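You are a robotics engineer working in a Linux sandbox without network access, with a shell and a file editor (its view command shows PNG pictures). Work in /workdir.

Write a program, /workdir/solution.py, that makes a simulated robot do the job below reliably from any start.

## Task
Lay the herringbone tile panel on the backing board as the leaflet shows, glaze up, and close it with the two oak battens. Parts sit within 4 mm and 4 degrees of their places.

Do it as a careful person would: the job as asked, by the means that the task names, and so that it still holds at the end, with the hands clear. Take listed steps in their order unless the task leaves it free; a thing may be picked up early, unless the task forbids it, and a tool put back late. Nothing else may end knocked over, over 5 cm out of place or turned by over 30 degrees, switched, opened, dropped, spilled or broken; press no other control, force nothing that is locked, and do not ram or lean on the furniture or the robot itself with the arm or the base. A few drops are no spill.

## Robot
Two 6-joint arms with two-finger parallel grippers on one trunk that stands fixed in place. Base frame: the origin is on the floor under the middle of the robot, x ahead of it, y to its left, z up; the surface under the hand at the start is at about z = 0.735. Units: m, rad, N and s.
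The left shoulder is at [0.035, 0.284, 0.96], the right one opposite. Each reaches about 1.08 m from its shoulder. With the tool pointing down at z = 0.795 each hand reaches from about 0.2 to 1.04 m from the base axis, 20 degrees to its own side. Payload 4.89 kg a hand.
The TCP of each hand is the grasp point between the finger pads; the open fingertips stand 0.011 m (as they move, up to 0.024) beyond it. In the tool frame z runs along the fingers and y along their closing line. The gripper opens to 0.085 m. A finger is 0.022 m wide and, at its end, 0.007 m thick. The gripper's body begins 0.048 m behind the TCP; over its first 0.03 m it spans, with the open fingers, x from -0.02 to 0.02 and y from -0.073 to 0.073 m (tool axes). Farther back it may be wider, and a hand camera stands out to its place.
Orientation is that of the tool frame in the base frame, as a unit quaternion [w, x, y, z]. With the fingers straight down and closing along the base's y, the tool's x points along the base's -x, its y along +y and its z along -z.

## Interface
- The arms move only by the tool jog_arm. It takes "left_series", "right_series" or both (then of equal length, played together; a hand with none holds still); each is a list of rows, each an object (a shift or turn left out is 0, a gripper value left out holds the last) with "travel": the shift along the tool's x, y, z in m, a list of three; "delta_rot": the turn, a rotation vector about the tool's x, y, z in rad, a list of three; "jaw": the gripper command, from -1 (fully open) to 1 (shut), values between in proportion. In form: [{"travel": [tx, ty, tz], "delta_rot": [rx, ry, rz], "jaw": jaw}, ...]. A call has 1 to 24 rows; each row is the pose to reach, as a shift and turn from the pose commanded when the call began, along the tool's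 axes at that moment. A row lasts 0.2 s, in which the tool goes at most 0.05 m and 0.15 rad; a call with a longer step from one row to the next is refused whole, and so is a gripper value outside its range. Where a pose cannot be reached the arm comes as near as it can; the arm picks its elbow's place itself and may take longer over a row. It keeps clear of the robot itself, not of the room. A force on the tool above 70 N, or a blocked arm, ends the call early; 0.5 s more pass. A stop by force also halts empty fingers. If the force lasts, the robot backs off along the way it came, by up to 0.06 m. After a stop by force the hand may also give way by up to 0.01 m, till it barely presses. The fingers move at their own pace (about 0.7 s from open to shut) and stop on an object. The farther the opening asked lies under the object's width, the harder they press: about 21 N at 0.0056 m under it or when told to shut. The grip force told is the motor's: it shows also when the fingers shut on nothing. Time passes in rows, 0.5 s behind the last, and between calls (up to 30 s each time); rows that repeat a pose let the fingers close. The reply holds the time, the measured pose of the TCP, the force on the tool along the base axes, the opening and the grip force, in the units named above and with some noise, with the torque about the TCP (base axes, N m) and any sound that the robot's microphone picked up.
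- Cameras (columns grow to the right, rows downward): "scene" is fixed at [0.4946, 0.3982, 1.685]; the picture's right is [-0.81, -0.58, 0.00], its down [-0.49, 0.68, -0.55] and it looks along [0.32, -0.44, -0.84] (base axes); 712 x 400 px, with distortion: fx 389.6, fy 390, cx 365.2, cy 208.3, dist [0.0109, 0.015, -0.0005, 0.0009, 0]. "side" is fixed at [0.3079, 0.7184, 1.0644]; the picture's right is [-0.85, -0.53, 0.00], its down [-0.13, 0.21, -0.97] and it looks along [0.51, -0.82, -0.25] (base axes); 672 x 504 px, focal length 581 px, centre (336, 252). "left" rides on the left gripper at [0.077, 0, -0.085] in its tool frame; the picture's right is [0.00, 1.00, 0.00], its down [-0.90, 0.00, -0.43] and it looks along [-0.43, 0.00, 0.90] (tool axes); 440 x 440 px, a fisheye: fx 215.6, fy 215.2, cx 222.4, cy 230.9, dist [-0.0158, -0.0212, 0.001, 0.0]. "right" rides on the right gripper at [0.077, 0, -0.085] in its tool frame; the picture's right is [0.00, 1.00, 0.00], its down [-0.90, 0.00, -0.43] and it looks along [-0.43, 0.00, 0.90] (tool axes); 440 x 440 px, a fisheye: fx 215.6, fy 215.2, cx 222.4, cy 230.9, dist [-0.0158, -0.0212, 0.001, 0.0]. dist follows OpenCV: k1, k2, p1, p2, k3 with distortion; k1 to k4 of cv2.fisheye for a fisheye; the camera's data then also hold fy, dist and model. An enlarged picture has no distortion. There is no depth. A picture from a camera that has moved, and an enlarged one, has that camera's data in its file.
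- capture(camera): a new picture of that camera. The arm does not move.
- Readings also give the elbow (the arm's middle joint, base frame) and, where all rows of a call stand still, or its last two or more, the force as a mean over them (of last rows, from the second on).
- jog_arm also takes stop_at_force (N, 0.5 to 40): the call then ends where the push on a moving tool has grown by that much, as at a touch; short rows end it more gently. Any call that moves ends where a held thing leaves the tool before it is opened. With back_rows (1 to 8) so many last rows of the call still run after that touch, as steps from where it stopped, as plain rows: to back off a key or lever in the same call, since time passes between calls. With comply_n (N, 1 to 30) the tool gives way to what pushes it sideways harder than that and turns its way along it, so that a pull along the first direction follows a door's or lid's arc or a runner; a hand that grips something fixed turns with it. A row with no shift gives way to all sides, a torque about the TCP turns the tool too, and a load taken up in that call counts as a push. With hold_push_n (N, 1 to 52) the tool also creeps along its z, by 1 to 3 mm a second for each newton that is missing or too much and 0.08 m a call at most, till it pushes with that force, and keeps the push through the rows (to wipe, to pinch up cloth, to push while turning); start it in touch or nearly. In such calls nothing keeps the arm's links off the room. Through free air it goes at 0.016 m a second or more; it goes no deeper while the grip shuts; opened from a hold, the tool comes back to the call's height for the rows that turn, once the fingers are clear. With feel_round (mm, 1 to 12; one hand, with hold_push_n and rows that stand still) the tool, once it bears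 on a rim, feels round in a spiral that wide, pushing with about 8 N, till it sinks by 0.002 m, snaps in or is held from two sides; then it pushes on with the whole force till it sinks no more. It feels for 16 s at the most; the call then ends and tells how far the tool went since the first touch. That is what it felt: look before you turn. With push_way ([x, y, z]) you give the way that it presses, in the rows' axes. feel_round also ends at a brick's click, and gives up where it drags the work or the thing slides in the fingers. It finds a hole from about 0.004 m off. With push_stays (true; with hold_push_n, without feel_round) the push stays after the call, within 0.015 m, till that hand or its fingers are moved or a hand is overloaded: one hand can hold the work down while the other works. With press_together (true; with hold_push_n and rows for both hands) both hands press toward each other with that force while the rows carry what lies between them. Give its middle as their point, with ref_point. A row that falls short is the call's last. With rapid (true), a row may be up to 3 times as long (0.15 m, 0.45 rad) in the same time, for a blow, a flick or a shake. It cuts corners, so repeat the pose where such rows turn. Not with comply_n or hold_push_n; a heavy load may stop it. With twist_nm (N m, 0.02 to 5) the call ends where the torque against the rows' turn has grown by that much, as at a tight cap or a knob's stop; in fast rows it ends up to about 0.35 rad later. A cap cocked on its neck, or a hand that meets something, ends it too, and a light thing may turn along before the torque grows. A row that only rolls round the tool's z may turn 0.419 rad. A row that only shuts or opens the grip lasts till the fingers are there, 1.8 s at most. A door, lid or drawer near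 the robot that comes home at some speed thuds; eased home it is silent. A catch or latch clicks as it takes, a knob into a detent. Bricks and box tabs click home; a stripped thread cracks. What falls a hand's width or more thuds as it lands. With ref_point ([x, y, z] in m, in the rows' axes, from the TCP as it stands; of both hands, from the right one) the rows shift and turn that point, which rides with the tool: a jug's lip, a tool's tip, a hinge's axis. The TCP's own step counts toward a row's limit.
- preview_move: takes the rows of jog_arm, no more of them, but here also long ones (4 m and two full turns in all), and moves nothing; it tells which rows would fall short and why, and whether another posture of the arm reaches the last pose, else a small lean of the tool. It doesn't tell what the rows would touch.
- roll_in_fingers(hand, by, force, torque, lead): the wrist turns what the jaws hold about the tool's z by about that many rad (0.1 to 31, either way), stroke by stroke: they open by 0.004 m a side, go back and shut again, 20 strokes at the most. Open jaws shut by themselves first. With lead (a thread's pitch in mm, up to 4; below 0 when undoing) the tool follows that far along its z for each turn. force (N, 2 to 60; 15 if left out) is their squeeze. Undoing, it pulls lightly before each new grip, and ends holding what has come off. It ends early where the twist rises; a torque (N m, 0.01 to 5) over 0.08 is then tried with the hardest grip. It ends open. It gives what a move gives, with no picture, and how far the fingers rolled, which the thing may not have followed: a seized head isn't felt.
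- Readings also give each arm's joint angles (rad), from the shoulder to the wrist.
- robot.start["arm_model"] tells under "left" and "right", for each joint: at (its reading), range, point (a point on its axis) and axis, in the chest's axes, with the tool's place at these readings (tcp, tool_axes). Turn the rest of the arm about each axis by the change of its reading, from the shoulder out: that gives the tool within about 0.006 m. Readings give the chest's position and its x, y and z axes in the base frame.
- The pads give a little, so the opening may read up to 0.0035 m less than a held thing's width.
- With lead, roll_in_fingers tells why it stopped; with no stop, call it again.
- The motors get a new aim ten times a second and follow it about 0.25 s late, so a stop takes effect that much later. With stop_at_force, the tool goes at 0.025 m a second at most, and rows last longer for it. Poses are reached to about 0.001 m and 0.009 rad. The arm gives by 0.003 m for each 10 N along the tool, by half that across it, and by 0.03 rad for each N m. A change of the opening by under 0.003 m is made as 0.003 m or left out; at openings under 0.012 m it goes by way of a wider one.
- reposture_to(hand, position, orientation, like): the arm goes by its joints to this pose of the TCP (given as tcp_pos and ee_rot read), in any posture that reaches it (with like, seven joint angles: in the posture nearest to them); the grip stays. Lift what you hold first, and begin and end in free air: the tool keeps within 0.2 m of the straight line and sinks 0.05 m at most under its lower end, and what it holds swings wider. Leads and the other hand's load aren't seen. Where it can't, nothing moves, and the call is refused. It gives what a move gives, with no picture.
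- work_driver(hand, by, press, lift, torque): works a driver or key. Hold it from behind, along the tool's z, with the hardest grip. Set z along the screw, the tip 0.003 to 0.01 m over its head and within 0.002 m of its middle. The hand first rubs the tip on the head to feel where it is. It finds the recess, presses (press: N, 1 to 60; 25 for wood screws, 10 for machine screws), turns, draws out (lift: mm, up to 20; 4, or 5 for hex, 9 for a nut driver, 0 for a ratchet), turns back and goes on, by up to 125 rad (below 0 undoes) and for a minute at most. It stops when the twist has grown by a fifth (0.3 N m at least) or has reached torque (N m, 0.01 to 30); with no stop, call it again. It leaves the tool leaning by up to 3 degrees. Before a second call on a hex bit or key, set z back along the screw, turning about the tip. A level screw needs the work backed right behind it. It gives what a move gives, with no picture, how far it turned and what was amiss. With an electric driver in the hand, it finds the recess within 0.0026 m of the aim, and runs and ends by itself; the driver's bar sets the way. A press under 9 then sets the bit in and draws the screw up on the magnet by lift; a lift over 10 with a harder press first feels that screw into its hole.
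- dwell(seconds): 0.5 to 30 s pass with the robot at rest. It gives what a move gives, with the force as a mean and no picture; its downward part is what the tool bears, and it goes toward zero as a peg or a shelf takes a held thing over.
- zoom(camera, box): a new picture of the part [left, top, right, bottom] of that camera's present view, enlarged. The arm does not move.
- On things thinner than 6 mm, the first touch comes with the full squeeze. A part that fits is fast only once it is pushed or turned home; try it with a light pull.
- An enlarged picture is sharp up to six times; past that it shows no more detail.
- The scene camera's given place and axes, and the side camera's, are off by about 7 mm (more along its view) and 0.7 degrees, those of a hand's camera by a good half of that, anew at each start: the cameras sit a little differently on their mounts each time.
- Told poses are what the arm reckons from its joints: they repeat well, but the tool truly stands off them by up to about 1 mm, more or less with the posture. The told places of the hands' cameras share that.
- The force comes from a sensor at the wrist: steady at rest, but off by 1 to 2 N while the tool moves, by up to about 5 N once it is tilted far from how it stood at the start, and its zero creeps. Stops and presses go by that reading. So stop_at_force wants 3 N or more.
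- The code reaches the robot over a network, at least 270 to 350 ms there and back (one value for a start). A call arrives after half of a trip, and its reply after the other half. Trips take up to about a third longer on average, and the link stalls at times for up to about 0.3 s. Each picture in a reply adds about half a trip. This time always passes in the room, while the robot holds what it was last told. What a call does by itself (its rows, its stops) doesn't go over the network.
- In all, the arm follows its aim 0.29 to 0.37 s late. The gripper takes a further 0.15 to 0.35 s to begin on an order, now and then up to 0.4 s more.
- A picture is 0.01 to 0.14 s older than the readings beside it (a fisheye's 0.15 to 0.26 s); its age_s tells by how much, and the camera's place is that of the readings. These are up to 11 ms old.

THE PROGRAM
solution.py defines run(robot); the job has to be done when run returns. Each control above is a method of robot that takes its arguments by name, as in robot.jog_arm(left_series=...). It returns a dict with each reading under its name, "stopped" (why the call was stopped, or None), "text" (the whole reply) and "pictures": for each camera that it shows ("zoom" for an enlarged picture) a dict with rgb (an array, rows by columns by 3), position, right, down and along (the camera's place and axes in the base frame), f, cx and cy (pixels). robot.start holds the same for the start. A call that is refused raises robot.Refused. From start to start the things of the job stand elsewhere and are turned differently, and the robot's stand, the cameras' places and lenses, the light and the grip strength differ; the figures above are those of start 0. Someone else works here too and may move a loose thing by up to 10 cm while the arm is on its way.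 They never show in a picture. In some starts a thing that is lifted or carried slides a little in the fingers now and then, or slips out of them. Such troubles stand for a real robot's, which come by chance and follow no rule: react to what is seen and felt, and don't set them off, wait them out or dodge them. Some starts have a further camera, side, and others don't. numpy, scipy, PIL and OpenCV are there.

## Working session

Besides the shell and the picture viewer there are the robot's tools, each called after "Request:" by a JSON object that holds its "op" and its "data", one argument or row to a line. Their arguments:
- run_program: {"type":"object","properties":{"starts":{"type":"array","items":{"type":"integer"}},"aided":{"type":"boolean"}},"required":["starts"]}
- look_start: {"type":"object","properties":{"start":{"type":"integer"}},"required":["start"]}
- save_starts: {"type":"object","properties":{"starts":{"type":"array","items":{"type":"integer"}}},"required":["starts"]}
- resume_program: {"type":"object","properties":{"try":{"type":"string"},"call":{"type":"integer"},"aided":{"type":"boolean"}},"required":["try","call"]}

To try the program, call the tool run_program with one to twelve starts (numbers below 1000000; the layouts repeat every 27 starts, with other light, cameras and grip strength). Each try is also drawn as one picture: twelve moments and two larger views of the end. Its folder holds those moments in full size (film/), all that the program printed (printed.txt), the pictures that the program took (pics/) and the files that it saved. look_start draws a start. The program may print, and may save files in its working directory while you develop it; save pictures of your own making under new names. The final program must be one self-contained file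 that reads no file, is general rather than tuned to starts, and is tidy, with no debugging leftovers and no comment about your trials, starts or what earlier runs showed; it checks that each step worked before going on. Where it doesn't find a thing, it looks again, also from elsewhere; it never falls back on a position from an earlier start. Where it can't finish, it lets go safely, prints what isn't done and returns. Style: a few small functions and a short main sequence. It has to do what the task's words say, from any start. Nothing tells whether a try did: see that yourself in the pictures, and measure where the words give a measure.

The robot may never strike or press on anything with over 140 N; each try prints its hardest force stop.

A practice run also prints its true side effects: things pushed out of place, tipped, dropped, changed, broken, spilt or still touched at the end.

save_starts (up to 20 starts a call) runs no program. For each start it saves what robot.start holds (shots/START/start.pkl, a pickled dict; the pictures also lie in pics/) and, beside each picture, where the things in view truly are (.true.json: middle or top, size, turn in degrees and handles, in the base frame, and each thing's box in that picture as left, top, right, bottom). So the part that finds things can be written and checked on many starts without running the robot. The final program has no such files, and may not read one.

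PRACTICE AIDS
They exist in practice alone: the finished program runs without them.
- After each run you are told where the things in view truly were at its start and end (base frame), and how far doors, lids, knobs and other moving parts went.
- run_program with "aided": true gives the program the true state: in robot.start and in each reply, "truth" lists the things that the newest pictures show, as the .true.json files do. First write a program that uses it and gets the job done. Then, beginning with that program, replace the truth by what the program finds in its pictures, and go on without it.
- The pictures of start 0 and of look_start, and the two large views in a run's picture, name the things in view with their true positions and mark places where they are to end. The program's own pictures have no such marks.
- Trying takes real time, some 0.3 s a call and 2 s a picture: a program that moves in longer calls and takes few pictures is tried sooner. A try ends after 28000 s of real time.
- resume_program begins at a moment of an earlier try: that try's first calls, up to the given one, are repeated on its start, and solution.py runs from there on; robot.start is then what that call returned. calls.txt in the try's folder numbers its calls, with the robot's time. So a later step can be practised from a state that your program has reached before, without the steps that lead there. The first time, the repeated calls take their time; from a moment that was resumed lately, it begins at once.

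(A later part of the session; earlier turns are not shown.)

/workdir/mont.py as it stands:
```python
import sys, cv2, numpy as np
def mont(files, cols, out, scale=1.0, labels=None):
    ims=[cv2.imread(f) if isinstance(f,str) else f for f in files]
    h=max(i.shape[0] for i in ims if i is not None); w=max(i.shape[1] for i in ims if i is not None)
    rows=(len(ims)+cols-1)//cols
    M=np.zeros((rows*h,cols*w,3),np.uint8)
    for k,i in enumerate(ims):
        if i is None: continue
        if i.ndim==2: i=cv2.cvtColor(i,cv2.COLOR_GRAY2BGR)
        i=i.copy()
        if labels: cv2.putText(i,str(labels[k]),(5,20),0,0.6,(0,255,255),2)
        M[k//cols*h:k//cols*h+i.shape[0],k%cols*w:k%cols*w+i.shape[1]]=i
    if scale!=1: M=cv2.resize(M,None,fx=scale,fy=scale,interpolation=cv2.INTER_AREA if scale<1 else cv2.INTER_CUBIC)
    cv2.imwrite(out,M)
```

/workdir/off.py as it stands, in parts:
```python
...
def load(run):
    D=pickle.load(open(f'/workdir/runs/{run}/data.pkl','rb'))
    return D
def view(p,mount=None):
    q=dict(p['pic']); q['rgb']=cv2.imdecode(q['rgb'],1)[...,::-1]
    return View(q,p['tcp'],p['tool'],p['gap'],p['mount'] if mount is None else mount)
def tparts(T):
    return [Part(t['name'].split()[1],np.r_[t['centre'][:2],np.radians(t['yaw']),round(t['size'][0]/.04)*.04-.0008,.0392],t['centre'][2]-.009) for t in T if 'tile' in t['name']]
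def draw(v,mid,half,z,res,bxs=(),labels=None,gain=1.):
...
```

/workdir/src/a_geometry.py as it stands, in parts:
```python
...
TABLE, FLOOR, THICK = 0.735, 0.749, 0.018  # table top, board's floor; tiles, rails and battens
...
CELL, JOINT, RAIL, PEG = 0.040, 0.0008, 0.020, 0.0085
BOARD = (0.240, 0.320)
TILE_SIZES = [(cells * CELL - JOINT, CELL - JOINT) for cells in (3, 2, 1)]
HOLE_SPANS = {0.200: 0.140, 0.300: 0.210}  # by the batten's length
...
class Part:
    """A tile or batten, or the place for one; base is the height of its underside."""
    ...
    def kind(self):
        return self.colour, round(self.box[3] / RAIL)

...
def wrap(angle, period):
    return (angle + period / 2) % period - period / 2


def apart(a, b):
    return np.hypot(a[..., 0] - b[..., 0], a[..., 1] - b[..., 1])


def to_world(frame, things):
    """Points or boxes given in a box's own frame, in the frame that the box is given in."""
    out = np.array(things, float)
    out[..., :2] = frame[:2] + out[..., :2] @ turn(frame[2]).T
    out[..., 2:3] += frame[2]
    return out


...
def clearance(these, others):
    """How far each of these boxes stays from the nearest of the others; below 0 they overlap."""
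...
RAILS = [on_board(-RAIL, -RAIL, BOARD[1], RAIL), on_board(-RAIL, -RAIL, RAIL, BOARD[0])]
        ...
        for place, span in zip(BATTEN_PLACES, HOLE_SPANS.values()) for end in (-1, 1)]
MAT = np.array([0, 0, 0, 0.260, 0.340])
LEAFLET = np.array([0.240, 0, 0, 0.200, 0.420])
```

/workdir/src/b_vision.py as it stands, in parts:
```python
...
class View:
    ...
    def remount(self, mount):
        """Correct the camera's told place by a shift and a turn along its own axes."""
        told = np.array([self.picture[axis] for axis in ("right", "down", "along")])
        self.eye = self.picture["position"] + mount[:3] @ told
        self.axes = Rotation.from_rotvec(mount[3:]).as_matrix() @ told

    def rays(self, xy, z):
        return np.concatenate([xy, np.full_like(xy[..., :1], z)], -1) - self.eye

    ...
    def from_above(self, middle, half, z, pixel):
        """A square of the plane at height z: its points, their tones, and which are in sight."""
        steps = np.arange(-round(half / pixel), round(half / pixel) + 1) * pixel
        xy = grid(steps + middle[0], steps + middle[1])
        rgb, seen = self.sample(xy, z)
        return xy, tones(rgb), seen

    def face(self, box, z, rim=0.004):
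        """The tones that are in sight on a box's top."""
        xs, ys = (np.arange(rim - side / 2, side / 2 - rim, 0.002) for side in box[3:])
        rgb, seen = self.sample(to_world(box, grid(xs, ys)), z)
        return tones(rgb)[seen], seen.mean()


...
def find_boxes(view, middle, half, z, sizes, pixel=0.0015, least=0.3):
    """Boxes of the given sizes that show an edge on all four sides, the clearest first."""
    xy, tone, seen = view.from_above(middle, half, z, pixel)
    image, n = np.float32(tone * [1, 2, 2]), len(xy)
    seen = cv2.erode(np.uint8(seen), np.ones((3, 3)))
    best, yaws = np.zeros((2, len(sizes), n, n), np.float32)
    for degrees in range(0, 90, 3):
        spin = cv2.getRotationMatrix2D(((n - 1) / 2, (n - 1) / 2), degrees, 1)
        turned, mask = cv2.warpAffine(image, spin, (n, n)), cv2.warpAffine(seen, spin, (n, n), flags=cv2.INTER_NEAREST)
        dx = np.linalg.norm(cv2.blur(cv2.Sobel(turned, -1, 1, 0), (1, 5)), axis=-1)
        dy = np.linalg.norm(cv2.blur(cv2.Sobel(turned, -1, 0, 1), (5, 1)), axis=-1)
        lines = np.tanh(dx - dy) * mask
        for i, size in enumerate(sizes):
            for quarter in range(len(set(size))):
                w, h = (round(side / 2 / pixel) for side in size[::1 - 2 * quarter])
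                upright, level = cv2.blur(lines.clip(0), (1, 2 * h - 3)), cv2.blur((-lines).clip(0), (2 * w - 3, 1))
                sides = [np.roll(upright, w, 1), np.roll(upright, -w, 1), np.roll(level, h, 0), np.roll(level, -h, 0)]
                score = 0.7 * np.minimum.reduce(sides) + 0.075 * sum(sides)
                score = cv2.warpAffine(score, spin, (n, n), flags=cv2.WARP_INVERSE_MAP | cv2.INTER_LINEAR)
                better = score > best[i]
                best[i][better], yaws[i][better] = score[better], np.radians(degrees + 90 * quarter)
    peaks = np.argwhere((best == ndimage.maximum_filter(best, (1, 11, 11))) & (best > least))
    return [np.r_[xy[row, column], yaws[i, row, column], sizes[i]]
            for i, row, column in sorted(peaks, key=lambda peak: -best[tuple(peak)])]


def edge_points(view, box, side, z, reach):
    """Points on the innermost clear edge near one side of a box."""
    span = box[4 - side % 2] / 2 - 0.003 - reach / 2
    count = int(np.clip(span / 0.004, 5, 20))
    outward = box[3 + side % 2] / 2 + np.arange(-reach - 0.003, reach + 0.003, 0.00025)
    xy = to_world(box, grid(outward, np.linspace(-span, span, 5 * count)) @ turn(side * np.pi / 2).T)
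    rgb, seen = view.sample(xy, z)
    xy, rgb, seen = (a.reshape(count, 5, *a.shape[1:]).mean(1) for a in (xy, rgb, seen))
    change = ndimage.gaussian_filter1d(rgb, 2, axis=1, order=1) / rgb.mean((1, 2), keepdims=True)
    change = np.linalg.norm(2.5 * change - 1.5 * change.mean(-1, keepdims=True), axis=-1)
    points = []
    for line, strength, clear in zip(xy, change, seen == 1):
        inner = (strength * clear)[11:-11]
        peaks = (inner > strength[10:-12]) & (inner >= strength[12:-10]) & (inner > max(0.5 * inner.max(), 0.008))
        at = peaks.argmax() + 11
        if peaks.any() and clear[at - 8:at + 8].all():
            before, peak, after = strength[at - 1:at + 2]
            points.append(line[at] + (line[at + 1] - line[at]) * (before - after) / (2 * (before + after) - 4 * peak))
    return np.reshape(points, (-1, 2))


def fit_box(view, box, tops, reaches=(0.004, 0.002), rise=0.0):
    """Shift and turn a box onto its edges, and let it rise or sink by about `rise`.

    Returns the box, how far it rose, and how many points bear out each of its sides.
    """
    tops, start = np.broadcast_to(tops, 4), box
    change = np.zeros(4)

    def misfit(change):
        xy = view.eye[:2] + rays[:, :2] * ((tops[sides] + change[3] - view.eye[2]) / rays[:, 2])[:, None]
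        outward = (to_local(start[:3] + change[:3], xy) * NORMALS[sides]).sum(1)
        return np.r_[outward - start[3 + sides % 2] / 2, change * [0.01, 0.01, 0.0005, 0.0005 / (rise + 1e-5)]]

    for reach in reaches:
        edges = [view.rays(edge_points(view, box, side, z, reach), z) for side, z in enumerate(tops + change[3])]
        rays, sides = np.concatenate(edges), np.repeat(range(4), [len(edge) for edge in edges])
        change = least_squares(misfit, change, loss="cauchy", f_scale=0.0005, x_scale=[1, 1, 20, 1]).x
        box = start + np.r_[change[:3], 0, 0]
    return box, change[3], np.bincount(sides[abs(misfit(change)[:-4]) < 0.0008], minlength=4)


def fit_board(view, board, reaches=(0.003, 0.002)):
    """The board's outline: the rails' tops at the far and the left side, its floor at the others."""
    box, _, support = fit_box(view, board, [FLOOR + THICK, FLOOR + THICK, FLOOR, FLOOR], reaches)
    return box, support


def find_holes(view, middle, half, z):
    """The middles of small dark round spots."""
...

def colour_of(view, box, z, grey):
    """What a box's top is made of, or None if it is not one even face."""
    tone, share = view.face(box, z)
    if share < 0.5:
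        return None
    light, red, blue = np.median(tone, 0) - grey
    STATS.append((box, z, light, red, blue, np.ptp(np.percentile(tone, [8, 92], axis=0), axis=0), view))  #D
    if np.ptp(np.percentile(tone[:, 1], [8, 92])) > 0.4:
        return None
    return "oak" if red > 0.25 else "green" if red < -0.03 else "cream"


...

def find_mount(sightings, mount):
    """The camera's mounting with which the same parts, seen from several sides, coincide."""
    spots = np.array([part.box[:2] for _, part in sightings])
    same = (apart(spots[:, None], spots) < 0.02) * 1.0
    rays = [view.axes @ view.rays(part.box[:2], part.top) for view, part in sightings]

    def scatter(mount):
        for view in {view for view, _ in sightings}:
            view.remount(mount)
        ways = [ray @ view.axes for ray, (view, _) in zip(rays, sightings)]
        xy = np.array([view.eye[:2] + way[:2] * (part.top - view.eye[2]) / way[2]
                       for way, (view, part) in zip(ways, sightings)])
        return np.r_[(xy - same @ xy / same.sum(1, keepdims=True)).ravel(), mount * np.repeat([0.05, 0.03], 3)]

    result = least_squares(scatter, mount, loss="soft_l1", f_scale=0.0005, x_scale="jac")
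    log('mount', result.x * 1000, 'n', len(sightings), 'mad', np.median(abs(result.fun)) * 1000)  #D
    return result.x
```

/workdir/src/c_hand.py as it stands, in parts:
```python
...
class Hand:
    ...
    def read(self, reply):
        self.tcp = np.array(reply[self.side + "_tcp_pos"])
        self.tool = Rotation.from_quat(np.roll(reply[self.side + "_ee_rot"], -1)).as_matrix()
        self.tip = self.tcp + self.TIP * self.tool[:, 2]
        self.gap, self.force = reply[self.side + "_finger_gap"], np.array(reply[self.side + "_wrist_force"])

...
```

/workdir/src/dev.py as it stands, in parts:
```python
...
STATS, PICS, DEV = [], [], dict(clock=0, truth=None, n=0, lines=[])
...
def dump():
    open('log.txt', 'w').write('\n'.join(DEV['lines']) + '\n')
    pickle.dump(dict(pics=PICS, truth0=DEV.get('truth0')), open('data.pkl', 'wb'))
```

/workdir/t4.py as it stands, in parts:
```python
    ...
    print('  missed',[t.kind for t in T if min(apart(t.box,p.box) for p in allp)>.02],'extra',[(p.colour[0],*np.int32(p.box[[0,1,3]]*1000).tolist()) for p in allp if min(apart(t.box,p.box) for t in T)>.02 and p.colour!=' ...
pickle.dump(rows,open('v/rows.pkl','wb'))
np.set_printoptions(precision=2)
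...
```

View /workdir/v/a.png

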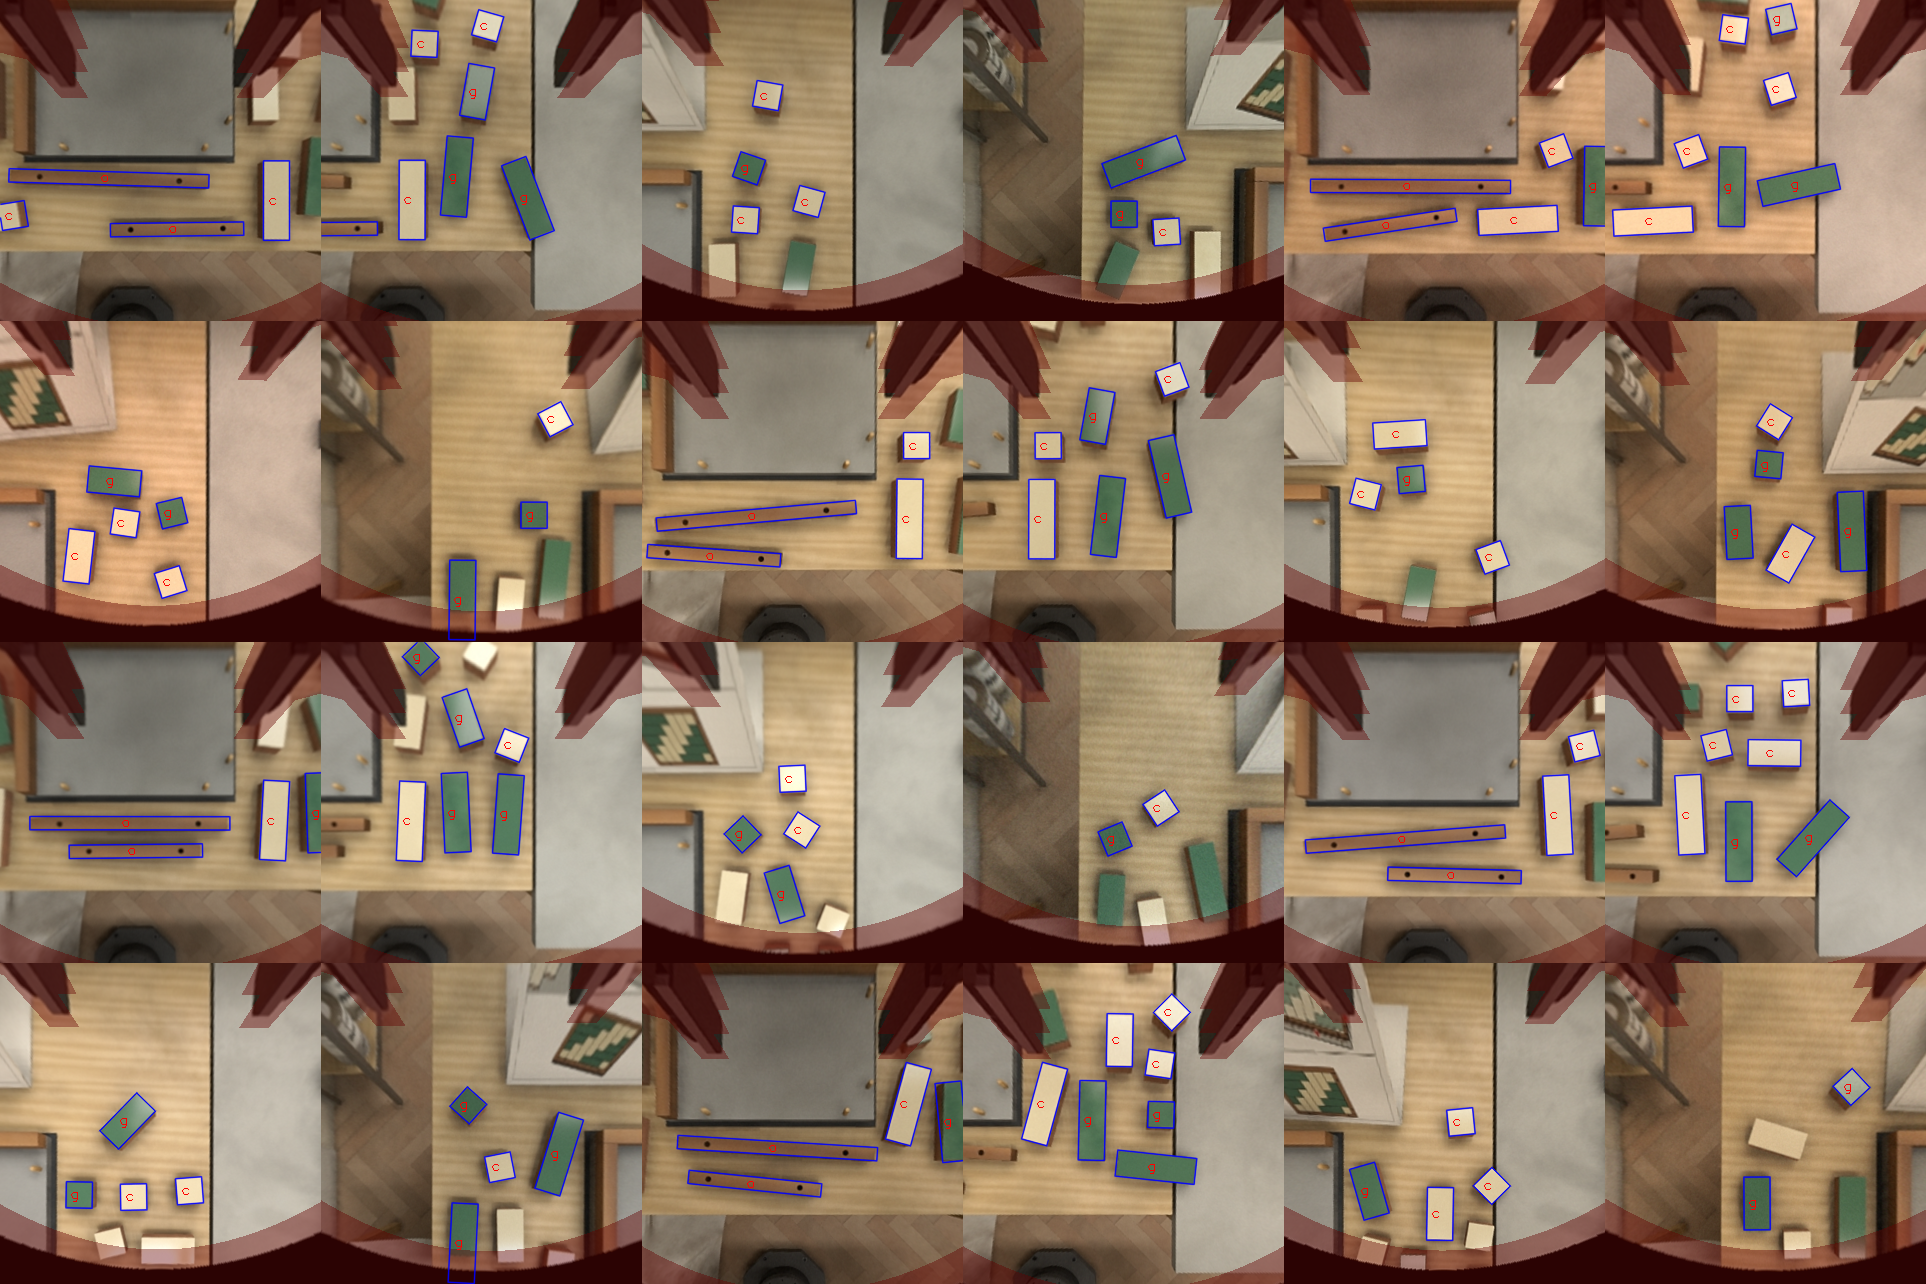

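```bash
cd /workdir; python - <<'E'
import re
p='src/b_vision.py'; s=open(p).read()
s=s.replace('''    """Points on the innermost clear edge near one side of a box."""''','''    """Points on the innermost clear edge near one side of a box, and how many were sought."""''')
s=s.replace("    return np.reshape(points, (-1, 2))\n","    return view.rays(np.reshape(points, (-1, 2)), z), count\n")
s=s.replace('''        edges = [view.rays(edge_points(view, box, side, z, reach), z) for side, z in enumerate(tops + change[3])]
''','''        edges, counts = zip(*(edge_points(view, box, side, z, reach) for side, z in enumerate(tops + change[3])))
''')
s=s.replace("minlength=4)\n","minlength=4) / counts\n").replace("how many points bear out each of its sides","the share of each side that lies on an edge")
s=s.replace('''    xy, tone, seen = view.from_above(middle, half, z, pixel)
    image, n''','''    xy, tone, seen = view.from_above(middle, half + np.hypot(*sizes[0]) / 2, z, pixel)
    image, n''')
s=s.replace("& (best > least))","& (best > least) & (apart(xy, np.array(middle)) < half))")
open(p,'w').write(s)
E
cat > t5.py <<'E'
from off import *
rows=[]
for k in range(9):
    D=load(f'010_start{k}'); P=D['pics']; T=tparts(D['truth0']); V=[view(p) for p in P]
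    b=np.r_[.84,P[1]['tcp'][1]+.05,0,.24,.32]
    for side,idx in (('right',range(1,8)),('left',range(8,15))):
        grey=np.median(V[idx[0]].face(b,FLOOR,.05)[0],0)
        for i in idx:
            v=V[i]
            for n,box in enumerate(find_boxes(v,v.tcp[:2],.22,.753,TILE_SIZES,least=.25)):
                box,_,sup=fit_box(v,box,.753); tone,share=v.face(box,.753)
                if share<.5: continue
                t=min(T,key=lambda t:apart(t.box,box)); ok=apart(t.box,box)<.009 and abs(t.box[3]-box[3])<.001
                rows.append(dict(k=k,i=i,box=box,sup=sup,share=share,true=t.colour if ok else None,pc=np.percentile(tone,[3,10,50,90,97],axis=0),grey=grey,over=clearance(box,[t.box for t in T])<-.008))
pickle.dump(rows,open('v/rows.pkl','wb'))
E
time python t5.py; cat > t6.py <<'E'
import pickle,numpy as np
import matplotlib; matplotlib.use('Agg'); import matplotlib.pyplot as plt
R=pickle.load(open('v/rows.pkl','rb'))
f,ax=plt.subplots(2,2,figsize=(16,12)); col=lambda r:{'cream':'orange','green':'g',None:'r' if r['over'] else 'k'}[r['true']]
rng=np.random.default_rng(0)
ax[0,0].scatter([r['sup'].min()+rng.normal()*.01 for r in R],[r['sup'].mean()+rng.normal()*.01 for r in R],c=[col(r) for r in R],s=8)
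G=[r for r in R if r['sup'].min()>.35]
ax[0,1].scatter([r['pc'][1,1]-r['grey'][1] for r in G],[r['pc'][1,0]-r['grey'][0] for r in G],c=[col(r) for r in G],s=8)
ax[1,0].scatter([r['pc'][1,1] for r in G],[r['pc'][1,0] for r in G],c=[col(r) for r in G],s=8)
ax[1,1].scatter([r['pc'][4,1]-r['pc'][0,1] for r in G],[r['pc'][4,0]-r['pc'][0,0] for r in G],c=[col(r) for r in G],s=8)
plt.tight_layout(); plt.savefig('v/a.png',dpi=90)
E
python t6.py
```

```text
real	1m58.147s
user	2m6.630s
sys	0m5.982s
Traceback (most recent call last):
  File "/workdir/t6.py", line 2, in <module>
    import matplotlib; matplotlib.use('Agg'); import matplotlib.pyplot as plt
    ^^^^^^^^^^^^^^^^^
ModuleNotFoundError: No module named 'matplotlib'
```

```bash
cd /workdir; cat >> mont.py <<'E'
def scatter(x,y,c,title='',W=700,H=520):
    x,y=np.array(x,float),np.array(y,float); im=np.full((H,W,3),255,np.uint8)
    fx=lambda v:int(50+(v-x.min())/(np.ptp(x)+1e-9)*(W-70)); fy=lambda v:int(H-30-(v-y.min())/(np.ptp(y)+1e-9)*(H-60))
    for v in np.linspace(x.min(),x.max(),8): cv2.line(im,(fx(v),20),(fx(v),H-25),(225,)*3); cv2.putText(im,'%.2f'%v,(fx(v)-18,H-8),0,.42,(0,0,0))
    for v in np.linspace(y.min(),y.max(),8): cv2.line(im,(45,fy(v)),(W,fy(v)),(225,)*3); cv2.putText(im,'%.2f'%v,(0,fy(v)+4),0,.42,(0,0,0))
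    for a,b,k in zip(x,y,c): cv2.circle(im,(fx(a),fy(b)),2,k,-1)
    cv2.putText(im,title,(60,14),0,.5,(0,0,0)); return im
E
cat > t6.py <<'E'
import pickle,numpy as np
from mont import *
R=pickle.load(open('v/rows.pkl','rb'))
col=lambda r:{'cream':(0,170,255),'green':(0,150,0),None:(0,0,255) if r['over'] else (0,0,0)}[r['true']]
rng=np.random.default_rng(0)
G=[r for r in R if r['sup'].min()>.35]; c=[col(r) for r in G]
mont([scatter([r['sup'].min()+rng.normal()*.01 for r in R],[r['sup'].mean()+rng.normal()*.01 for r in R],[col(r) for r in R],'min vs mean support'),
scatter([r['pc'][1,1]-r['grey'][1] for r in G],[r['pc'][1,0]-r['grey'][0] for r in G],c,'p10 red vs light (rel)'),
scatter([r['pc'][1,1] for r in G],[r['pc'][1,0] for r in G],c,'raw'),
scatter([r['pc'][4,1]-r['pc'][0,1] for r in G],[r['pc'][4,0]-r['pc'][0,0] for r in G],c,'spread red vs light')],2,'v/a.png')
E
python t6.py
```

```text
(no output)
```

View /workdir/v/a.png

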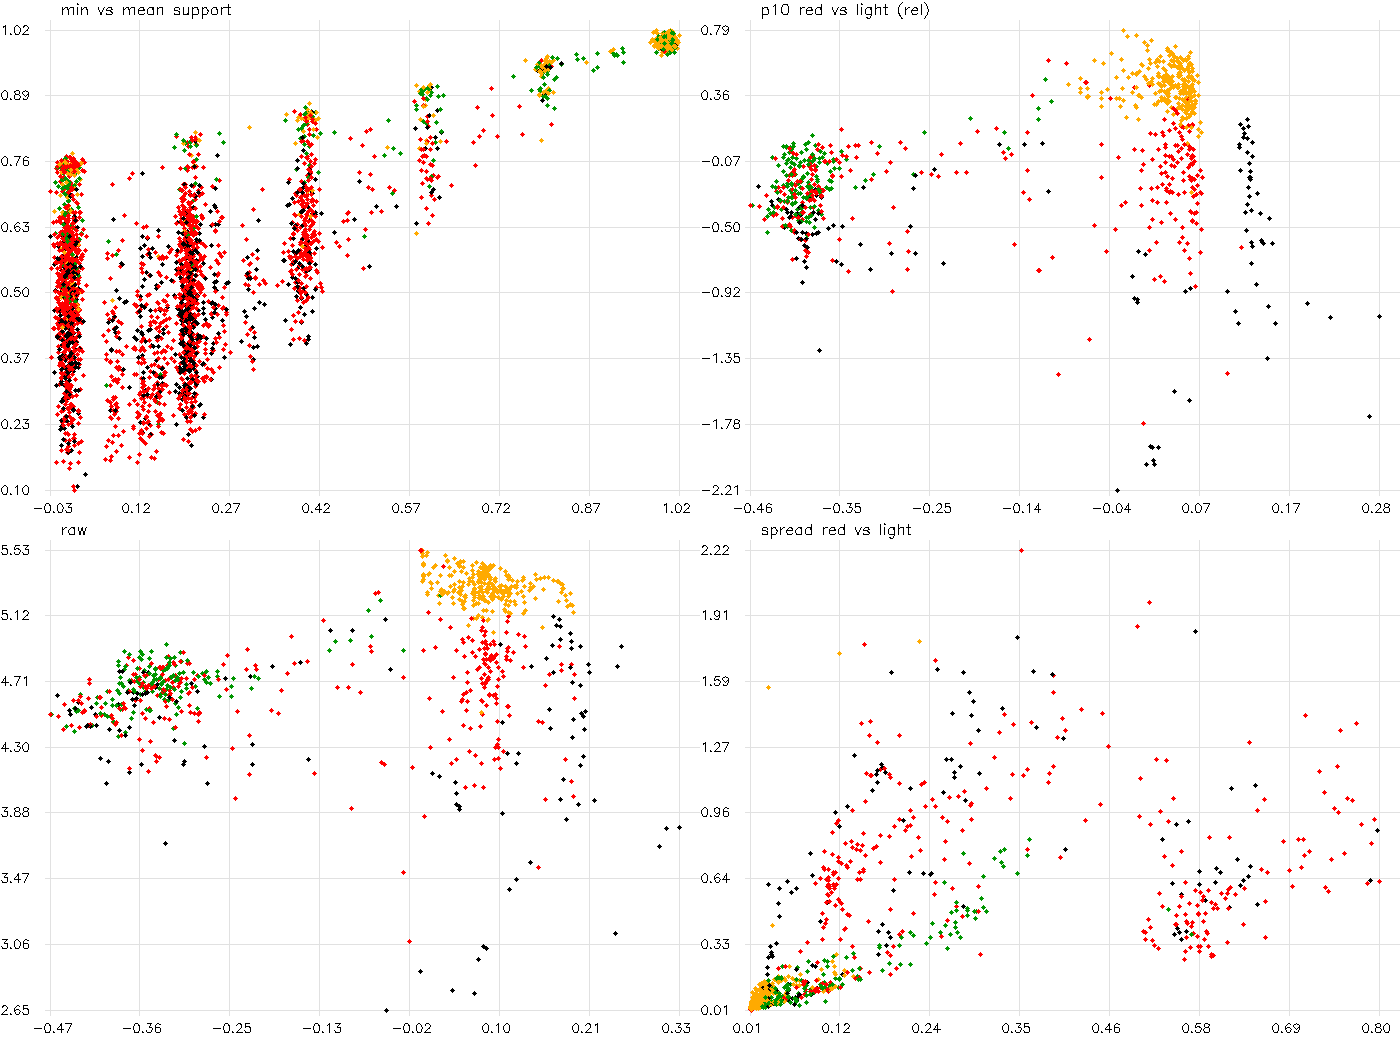

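```bash
cd /workdir; python - <<'E'
p='src/b_vision.py'; s=open(p).read()
a=s.index('def colour_of'); b=s.index('def find_mount')
s=s[:a]+'''def colours_of(view, box, z, grey):
    """What a box's top may be made of; in a glare, both glazes look alike."""
    tone, share = view.face(box, z)
    if share < 0.6:
        return []
    (dull, green, _), (_, red, _), (bright, reddest, _) = np.percentile(tone - grey, [5, 50, 95], axis=0)
    STATS.append((box, z, dull, bright, green, red, reddest))  #D
    looks = {"green": green < -0.05 and reddest < 0.03,
             "cream": green > -0.14 and reddest < 0.1 and dull > 0.05 and bright - dull < 0.3,
             "oak": red > 0.08 and dull < 0.15}
    return [colour for colour in looks if looks[colour]]


def find_parts(view, middle, half, base, grey, expected=()):
    """The tiles and battens that lie near a point with their undersides at a given height."""
    top, found, parts = base + THICK, [], []
    guesses = [(part.box, [part.colour]) for part in expected]
    guesses += [(box, ["green", "cream"]) for box in find_boxes(view, middle, half, top, TILE_SIZES)]
    holes = find_holes(view, middle, half + 0.1, top)
    guesses += [(np.r_[(a + b) / 2, np.arctan2(*(b - a)[::-1]), length, RAIL], ["oak"])
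                for i, a in enumerate(holes) for b in holes[:i]
                for length, span in HOLE_SPANS.items() if abs(apart(a, b) - span) < 0.04 * span]
    for box, colours in guesses:
        colours = [colour for colour in colours_of(view, box, top, grey) if colour in colours]
        if len(colours) == 1:
            box, _, support = fit_box(view, box, top)
            judged = support[1::2] if colours == ["oak"] else support
            if judged.min() > 0.35 and judged.mean() > 0.7:
                found.append((support.mean(), Part(colours[0], box, base)))
    for _, part in sorted(found, key=lambda pair: -pair[0]):
        if clearance(part.box, [other.box for other in parts]) > -0.005:
            parts.append(part)
    return parts


def find_board(view, middle):
    """The empty board, told by its floor and by the rails along two of the floor's sides."""
    for floor in find_boxes(view, middle, 0.2, FLOOR, [np.subtract(BOARD, RAIL).tolist()], 0.003, 0.2)[:4]:
        floor, _, support = fit_box(view, floor, FLOOR, (0.010, 0.005, 0.003), slack=0.004)
        for half_turn in (0, np.pi):
            floor[2] = wrap(floor[2] + half_turn, 2 * np.pi)
            board = to_world(floor, [RAIL / 2, RAIL / 2, 0, *BOARD])
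            faces = [view.face(to_world(board, rail), FLOOR + THICK) for rail in RAILS] + [view.face(floor, FLOOR)]
            if support.min() > 0.3 and all(share > 0.3 for _, share in faces):
                far, left, grey = (np.median(tone[:, 1]) for tone, _ in faces)
                if min(far, left) > grey + 0.1:
                    return board
    return None


'''+s[b:]
s=s.replace("rise=0.0):","rise=0.0, slack=0.0013):").replace("< 0.0008]","< slack]")
s=s.replace("def face(self, box, z, rim=0.004)","def face(self, box, z, rim=0.005)")
open(p,'w').write(s)
E
cat > t4.py <<'E'
from off import *
rows=[]; ims=[]; W={}
for k in map(int,sys.argv[1:]):
    D=load(f'010_start{k}'); P=D['pics']; T=tparts(D['truth0']); V=[view(p) for p in P]
    b=find_board(V[0],(.84,-.08)); print('start',k,'board',None if b is None else b[:3]*1000)
    if b is None: continue
    allp=[]
    for side,idx in (('right',range(1,8)),('left',range(8,15))):
        grey=np.median(V[idx[0]].face(b,FLOOR,.04)[0],0); t=time.time()
        sight=[(V[i],p) for i in idx for p in find_parts(V[i],V[i].tcp[:2],.22,TABLE,grey)]
        dt=time.time()-t
        m=find_mount(sight,np.zeros(6))
        for i in idx: V[i].remount(m)
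        s2=[(V[i],p) for i in idx for p in find_parts(V[i],V[i].tcp[:2],.22,TABLE,grey)]
        err=[]
        for v,p in s2:
            allp.append(p); t=min(T,key=lambda t:apart(t.box,p.box))
            if apart(t.box,p.box)<.025:
                err.append((p.box-t.box)[:2]*1000)
                if t.kind!=p.kind: print('   WRONG',t.kind,p.kind,p.box*1000)
        bb,sup=fit_board(V[idx[0]],b,(.008,.003,.002))
        err=np.array(err); print(' ',side,DEV['lines'][-1][9:70],len(s2),'%.1fs'%dt,'err',err.mean(0),'sd',err.std(0),'max',abs(err).max(0),'board',bb[:3]*1000,sup)
    cnt=[sum(apart(t.box,p.box)<.01 for p in allp) for t in T]
    print('  seen min',min(cnt),'extra',{(p.colour[0],*np.int32(p.box[[0,1,3]]*100).tolist()) for p in allp if min(apart(t.box,p.box) for t in T)>.02 and p.colour!='oak'}, 'oak',[p.kind[1] for p in allp if p.colour=='oak'])
E
time python t4.py 0 1 2 3 4 5 6 7 8
```

```text
start 0 board [848.1 -89.   -2.1]
   WRONG ('green', 6) ('green', 4) [ 678.8 -384.  3075.4   79.2   39.2]
  right  mount [-1.7  1.2 -1.4  6.1  6.5  4.9] n 39 mad 0.09485348182 40 6.3s err [0.7 0.8] sd [3.2 0.5] max [18.2  3. ] board [851.  -94.2   2.1] [0.3 0.3 1.  0.7]
  left  mount [ 1.5  3.2  4.8 -5.  -2.8  7.5] n 30 mad 0.10532973950 38 5.4s err [-0.7 -0.3] sd [0.4 0.4] max [1.4 1. ] board [849.7 -96.    1. ] [0.5 0.8 1.  0.6]
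  seen min 2 extra {('g', 90, 24, 3), ('g', 73, -38, 3)} oak [10, 15, 15, 10]
start 1 board [844.6  52.9   3.2]
  right  mount [ 2.9  3.6  0.5 -2.5 -1.8 -0.8] n 43 mad 0.18771231418 43 5.7s err [-1.6 -0. ] sd [0.4 0.4] max [2.5 0.9] board [847.8  55.1   3.1] [0.7 0.5 0.9 0.9]
   WRONG ('green', 6) ('green', 4) [ 859.9  270.7 3038.2   79.2   39.2]
  left  mount [ 0.1  2.7 -1.3 -0.4 -1.5 -3.2] n 30 mad 0.13563258436 34 5.7s err [ 1.3 -0.5] sd [3.8 0.5] max [20.9  2.3] board [850.3  54.4  -0.5] [0.2 0.5 1.  0.5]
  seen min 1 extra {('g', 72, -22, 3), ('g', 85, 27, 7), ('g', 93, 30, 3)} oak [10, 10, 15]
start 2 board None
start 3 board [852.7 -95.4   1.2]
   WRONG ('green', 6) ('green', 4) [ 722.9 -383.4   30.9   79.2   39.2]
   WRONG ('green', 6) ('green', 4) [ 682.2 -463.1  -79.6   79.2   39.2]
   WRONG ('green', 6) ('green', 4) [ 680.1 -463.1 3071.    79.2   39.2]
  right  mount [ 1.7 -0.1 -2.9 -1.9  0.3 -1.7] n 39 mad 0.14429028039 40 5.3s err [ 0.7 -0.2] sd [5.4 0.4] max [20.9  1. ] board [851.  -95.3  -0.8] [0.2 0.3 1.  0.8]
  left  mount [ 0.5  1.  -2.5  8.  -0.5  1. ] n 29 mad 0.12078499949 36 5.9s err [-0.   0.1] sd [0.3 0.4] max [0.9 0.8] board [850.  -94.4   2.3] [0.3 0.6 1.  0.5]
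  seen min 3 extra {('g', 92, 25, 3), ('g', 73, -46, 3), ('g', 72, -38, 7)} oak [10, 15]
start 4 board None
start 5 board [848.4 -42.4   0.1]
  right  mount [-0.6  4.  -1.5 -5.5  3.7  1.9] n 36 mad 0.17764374373 43 5.2s err [-0.3  0.3] sd [0.5 0.4] max [1.4 1.2] board [849.4 -45.    0.7] [0.6 0.5 1.  0.8]
   WRONG ('cream', 6) ('cream', 4) [ 675.3  247.3 3058.4   79.2   39.2]
  left  mount [ -1.5  -0.4   7.    4.1 -15.6  -5.9] n 7 mad 0.085830 30 5.0s err [-0.6 -0.6] sd [3.6 0.5] max [18.7  1.8] board [850. -45.   4.] [0.6 0.8 0.9 0.6]
  seen min 1 extra {('c', 73, 24, 3)} oak [15, 10, 10, 15]
start 6 board None
start 7 board [852.8  61.3   4.1]
  right  mount [-0.4  0.5 -4.7 -5.   7.3  1.3] n 33 mad 0.12878413611 40 5.2s err [1. 2.] sd [0.3 0.4] max [1.5 2.9] board [850.9  56.9   1. ] [0.5 0.4 1.  0.7]
   WRONG ('green', 6) ('green', 4) [858.5 268.4  -1.1  79.2  39.2]
   WRONG ('green', 6) ('green', 4) [775.8 415.1 158.3  79.2  39.2]
  left  mount [-0.1 -2.  -1.1 -0.8 -3.9  4.2] n 32 mad 0.14574680540 32 5.0s err [ 0. -0.] sd [5.  0.6] max [19.5  2.1] board [849.   55.5   0.4] [0.7 0.8 1.  0.7]
  seen min 2 extra set() oak [10, 15, 10]
start 8 board None
real	1m50.210s
user	1m57.693s
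sys	0m8.921s
```

```bash
cd /workdir; cat > t7.py <<'E'
from off import *
ims=[]
for k in (2,4,6,8):
    v=view(load(f'010_start{k}')['pics'][0])
    F=find_boxes(v,(.84,-.08), 0.2, FLOOR, [np.subtract(BOARD, RAIL).tolist()], 0.003, 0.2)[:4]
    for f in F:
        g,_,s=fit_box(v, f, FLOOR, (0.010, 0.005, 0.003), slack=0.004); print(k,f[:3]*1000,g[:3]*1000,s)
    ims.append(draw(v,(.84,-.08),.25,FLOOR,.001,F[:2]))
mont(ims,4,'v/a.png')
E
python t7.py
```

```text
2 [846. -53.   0.] [843.3 -49.2   5.3] [0.2 0.9 1.  0.4]
2 [846. -17.   0.] [843.2 -15.9   4.2] [0.1 1.  1.  0.1]
4 [834. -56.   0.] [834.4 -57.3  -1.1] [0.5 0.  1.  0.9]
6 [840.  -56.   52.4] [843.1 -51.7  25.6] [0.6 0.9 0.7 0.2]
8 [ 843. -152.    0.] [ 841.  -149.6   -1.1] [0.1 1.  1.  0.1]
```

View /workdir/v/a.png

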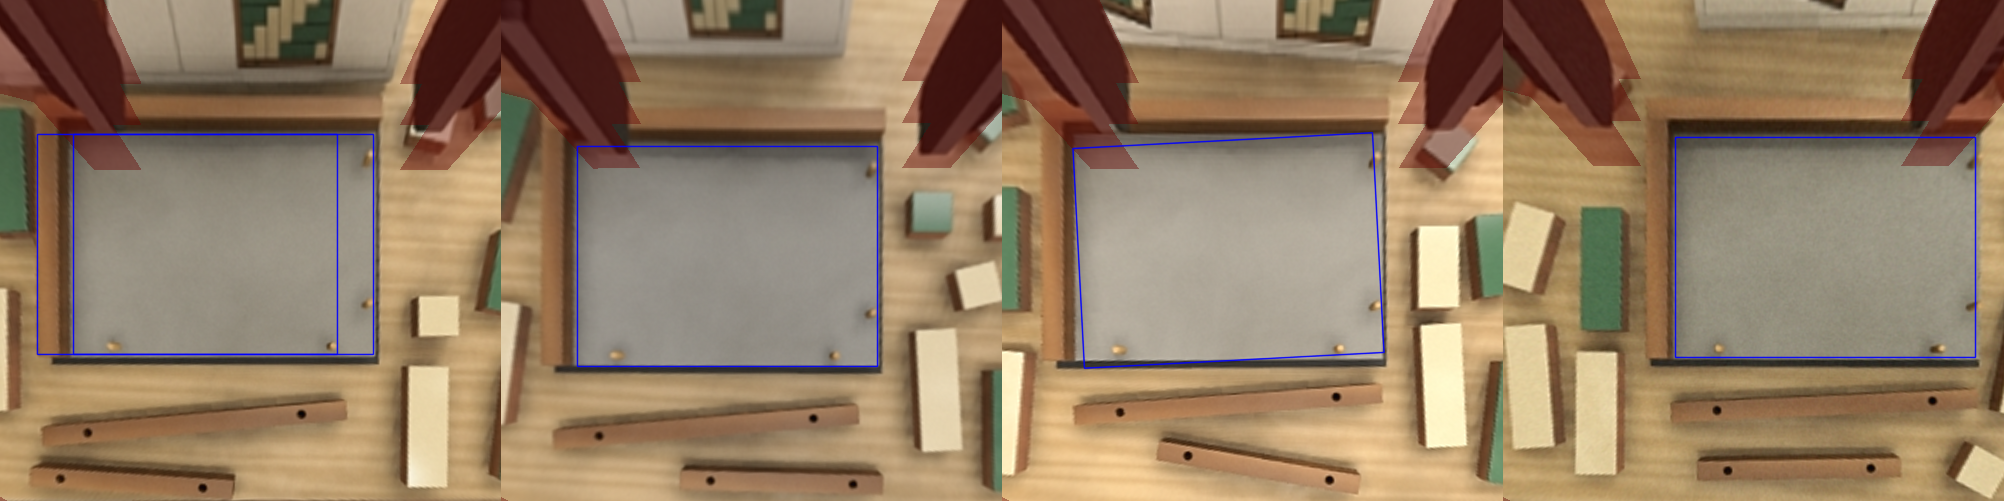

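```bash
cd /workdir; python - <<'E'
p='src/b_vision.py'; s=open(p).read()
a=s.index('def find_board'); b=s.index('def find_mount')
s=s[:a]+'''def find_board(view, middle):
    """The empty board, told by its even floor and by the rails along two of the floor's sides."""
    for floor in find_boxes(view, middle, 0.2, FLOOR, [np.subtract(BOARD, RAIL).tolist()], 0.003, 0.15)[:4]:
        floor = fit_box(view, floor, FLOOR, (0.012, 0.008, 0.004), rise=0.02)[0]
        for half_turn in (0, np.pi):
            floor[2] = wrap(floor[2] + half_turn, 2 * np.pi)
            board = to_world(floor, [RAIL / 2, RAIL / 2, 0, *BOARD])
            faces = [view.face(to_world(board, rail), FLOOR + THICK) for rail in RAILS] + [view.face(floor, FLOOR, 0.01)]
            if all(share > 0.3 for _, share in faces):
                far, left, grey = (tone[:, 1] for tone, _ in faces)
                if min(np.median(far), np.median(left)) > np.percentile(grey, 97) + 0.08:
                    return board
    return None


'''+s[b:]
s=s.replace(", slack=0.0013):","):").replace("< slack]","< 0.0013]")
s=s.replace("""    change = ndimage.gaussian_filter1d(rgb, 2, axis=1, order=1) / rgb.mean((1, 2), keepdims=True)
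""","""    change = ndimage.gaussian_filter1d(rgb, 2, axis=1, order=1)
""").replace("max(0.5 * inner.max(), 0.008)","max(0.5 * inner.max(), FAINT)").replace("def edge_points","FAINT=1.5\ndef edge_points")
open(p,'w').write(s)
p='src/a_geometry.py'; s=open(p).read()
s=s.replace("MAT = np.array([0, 0, 0, 0.260, 0.340])","SLAB = np.array([0, 0, 0, *BOARD])").replace("0.200, 0.420]","0.200, 0.560]")
open(p,'w').write(s)
E
cat > t8.py <<'E'
from off import *
import off
R=pickle.load(open('v/rows.pkl','rb')); out={}
R=[r for r in R if r['share']>.99 and r['sup'].mean()>.6 and r['pc'][4,1]-r['pc'][0,1]<.4 and (r['true'] or (r['over'] and r['pc'][4,0]-r['pc'][0,0]<.3))]
V={}
for k in range(9):
    P=load(f'010_start{k}')['pics']; print(k,find_board(view(P[0]),(.84,-.08))[:3]*1000)
    for r in R:
        if r['k']!=k: continue
        v=V.setdefault((k,r['i']),view(P[r['i']]))
        for f in (1,1.5,2,2.5,3):
            S.FAINT=f; sup=fit_box(v,r['box'],.753,(.002,),rise=.005)[2]
            out.setdefault((f,r['true']),[]).append(sup.min()>.35 and sup.mean()>.7)
    V.clear()
for k in sorted(out,key=str): print(k,len(out[k]),sum(out[k]))
E
time python t8.py
```

```text
0 [848.2 -89.   -1.7]
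1 [844.5  50.9   2.2]
2 [853.3 -43.1   3.3]
3 [852.7 -95.5   2.3]
4 [844.2 -45.6  -2.2]
5 [848.2 -42.5  -0.2]
6 [850.1 -47.4   4.4]
7 [852.5  59.6   0.4]
8 [ 850.9 -141.9   -1.7]
(1, 'cream') 332 315
(1, 'green') 229 208
(1, None) 165 59
(1.5, 'cream') 332 315
(1.5, 'green') 229 208
(1.5, None) 165 22
(2, 'cream') 332 315
(2, 'green') 229 208
(2, None) 165 9
(2.5, 'cream') 332 315
(2.5, 'green') 229 208
(2.5, None) 165 1
(3, 'cream') 332 315
(3, 'green') 229 207
(3, None) 165 1
real	0m22.974s
user	0m22.959s
sys	0m0.111s
```

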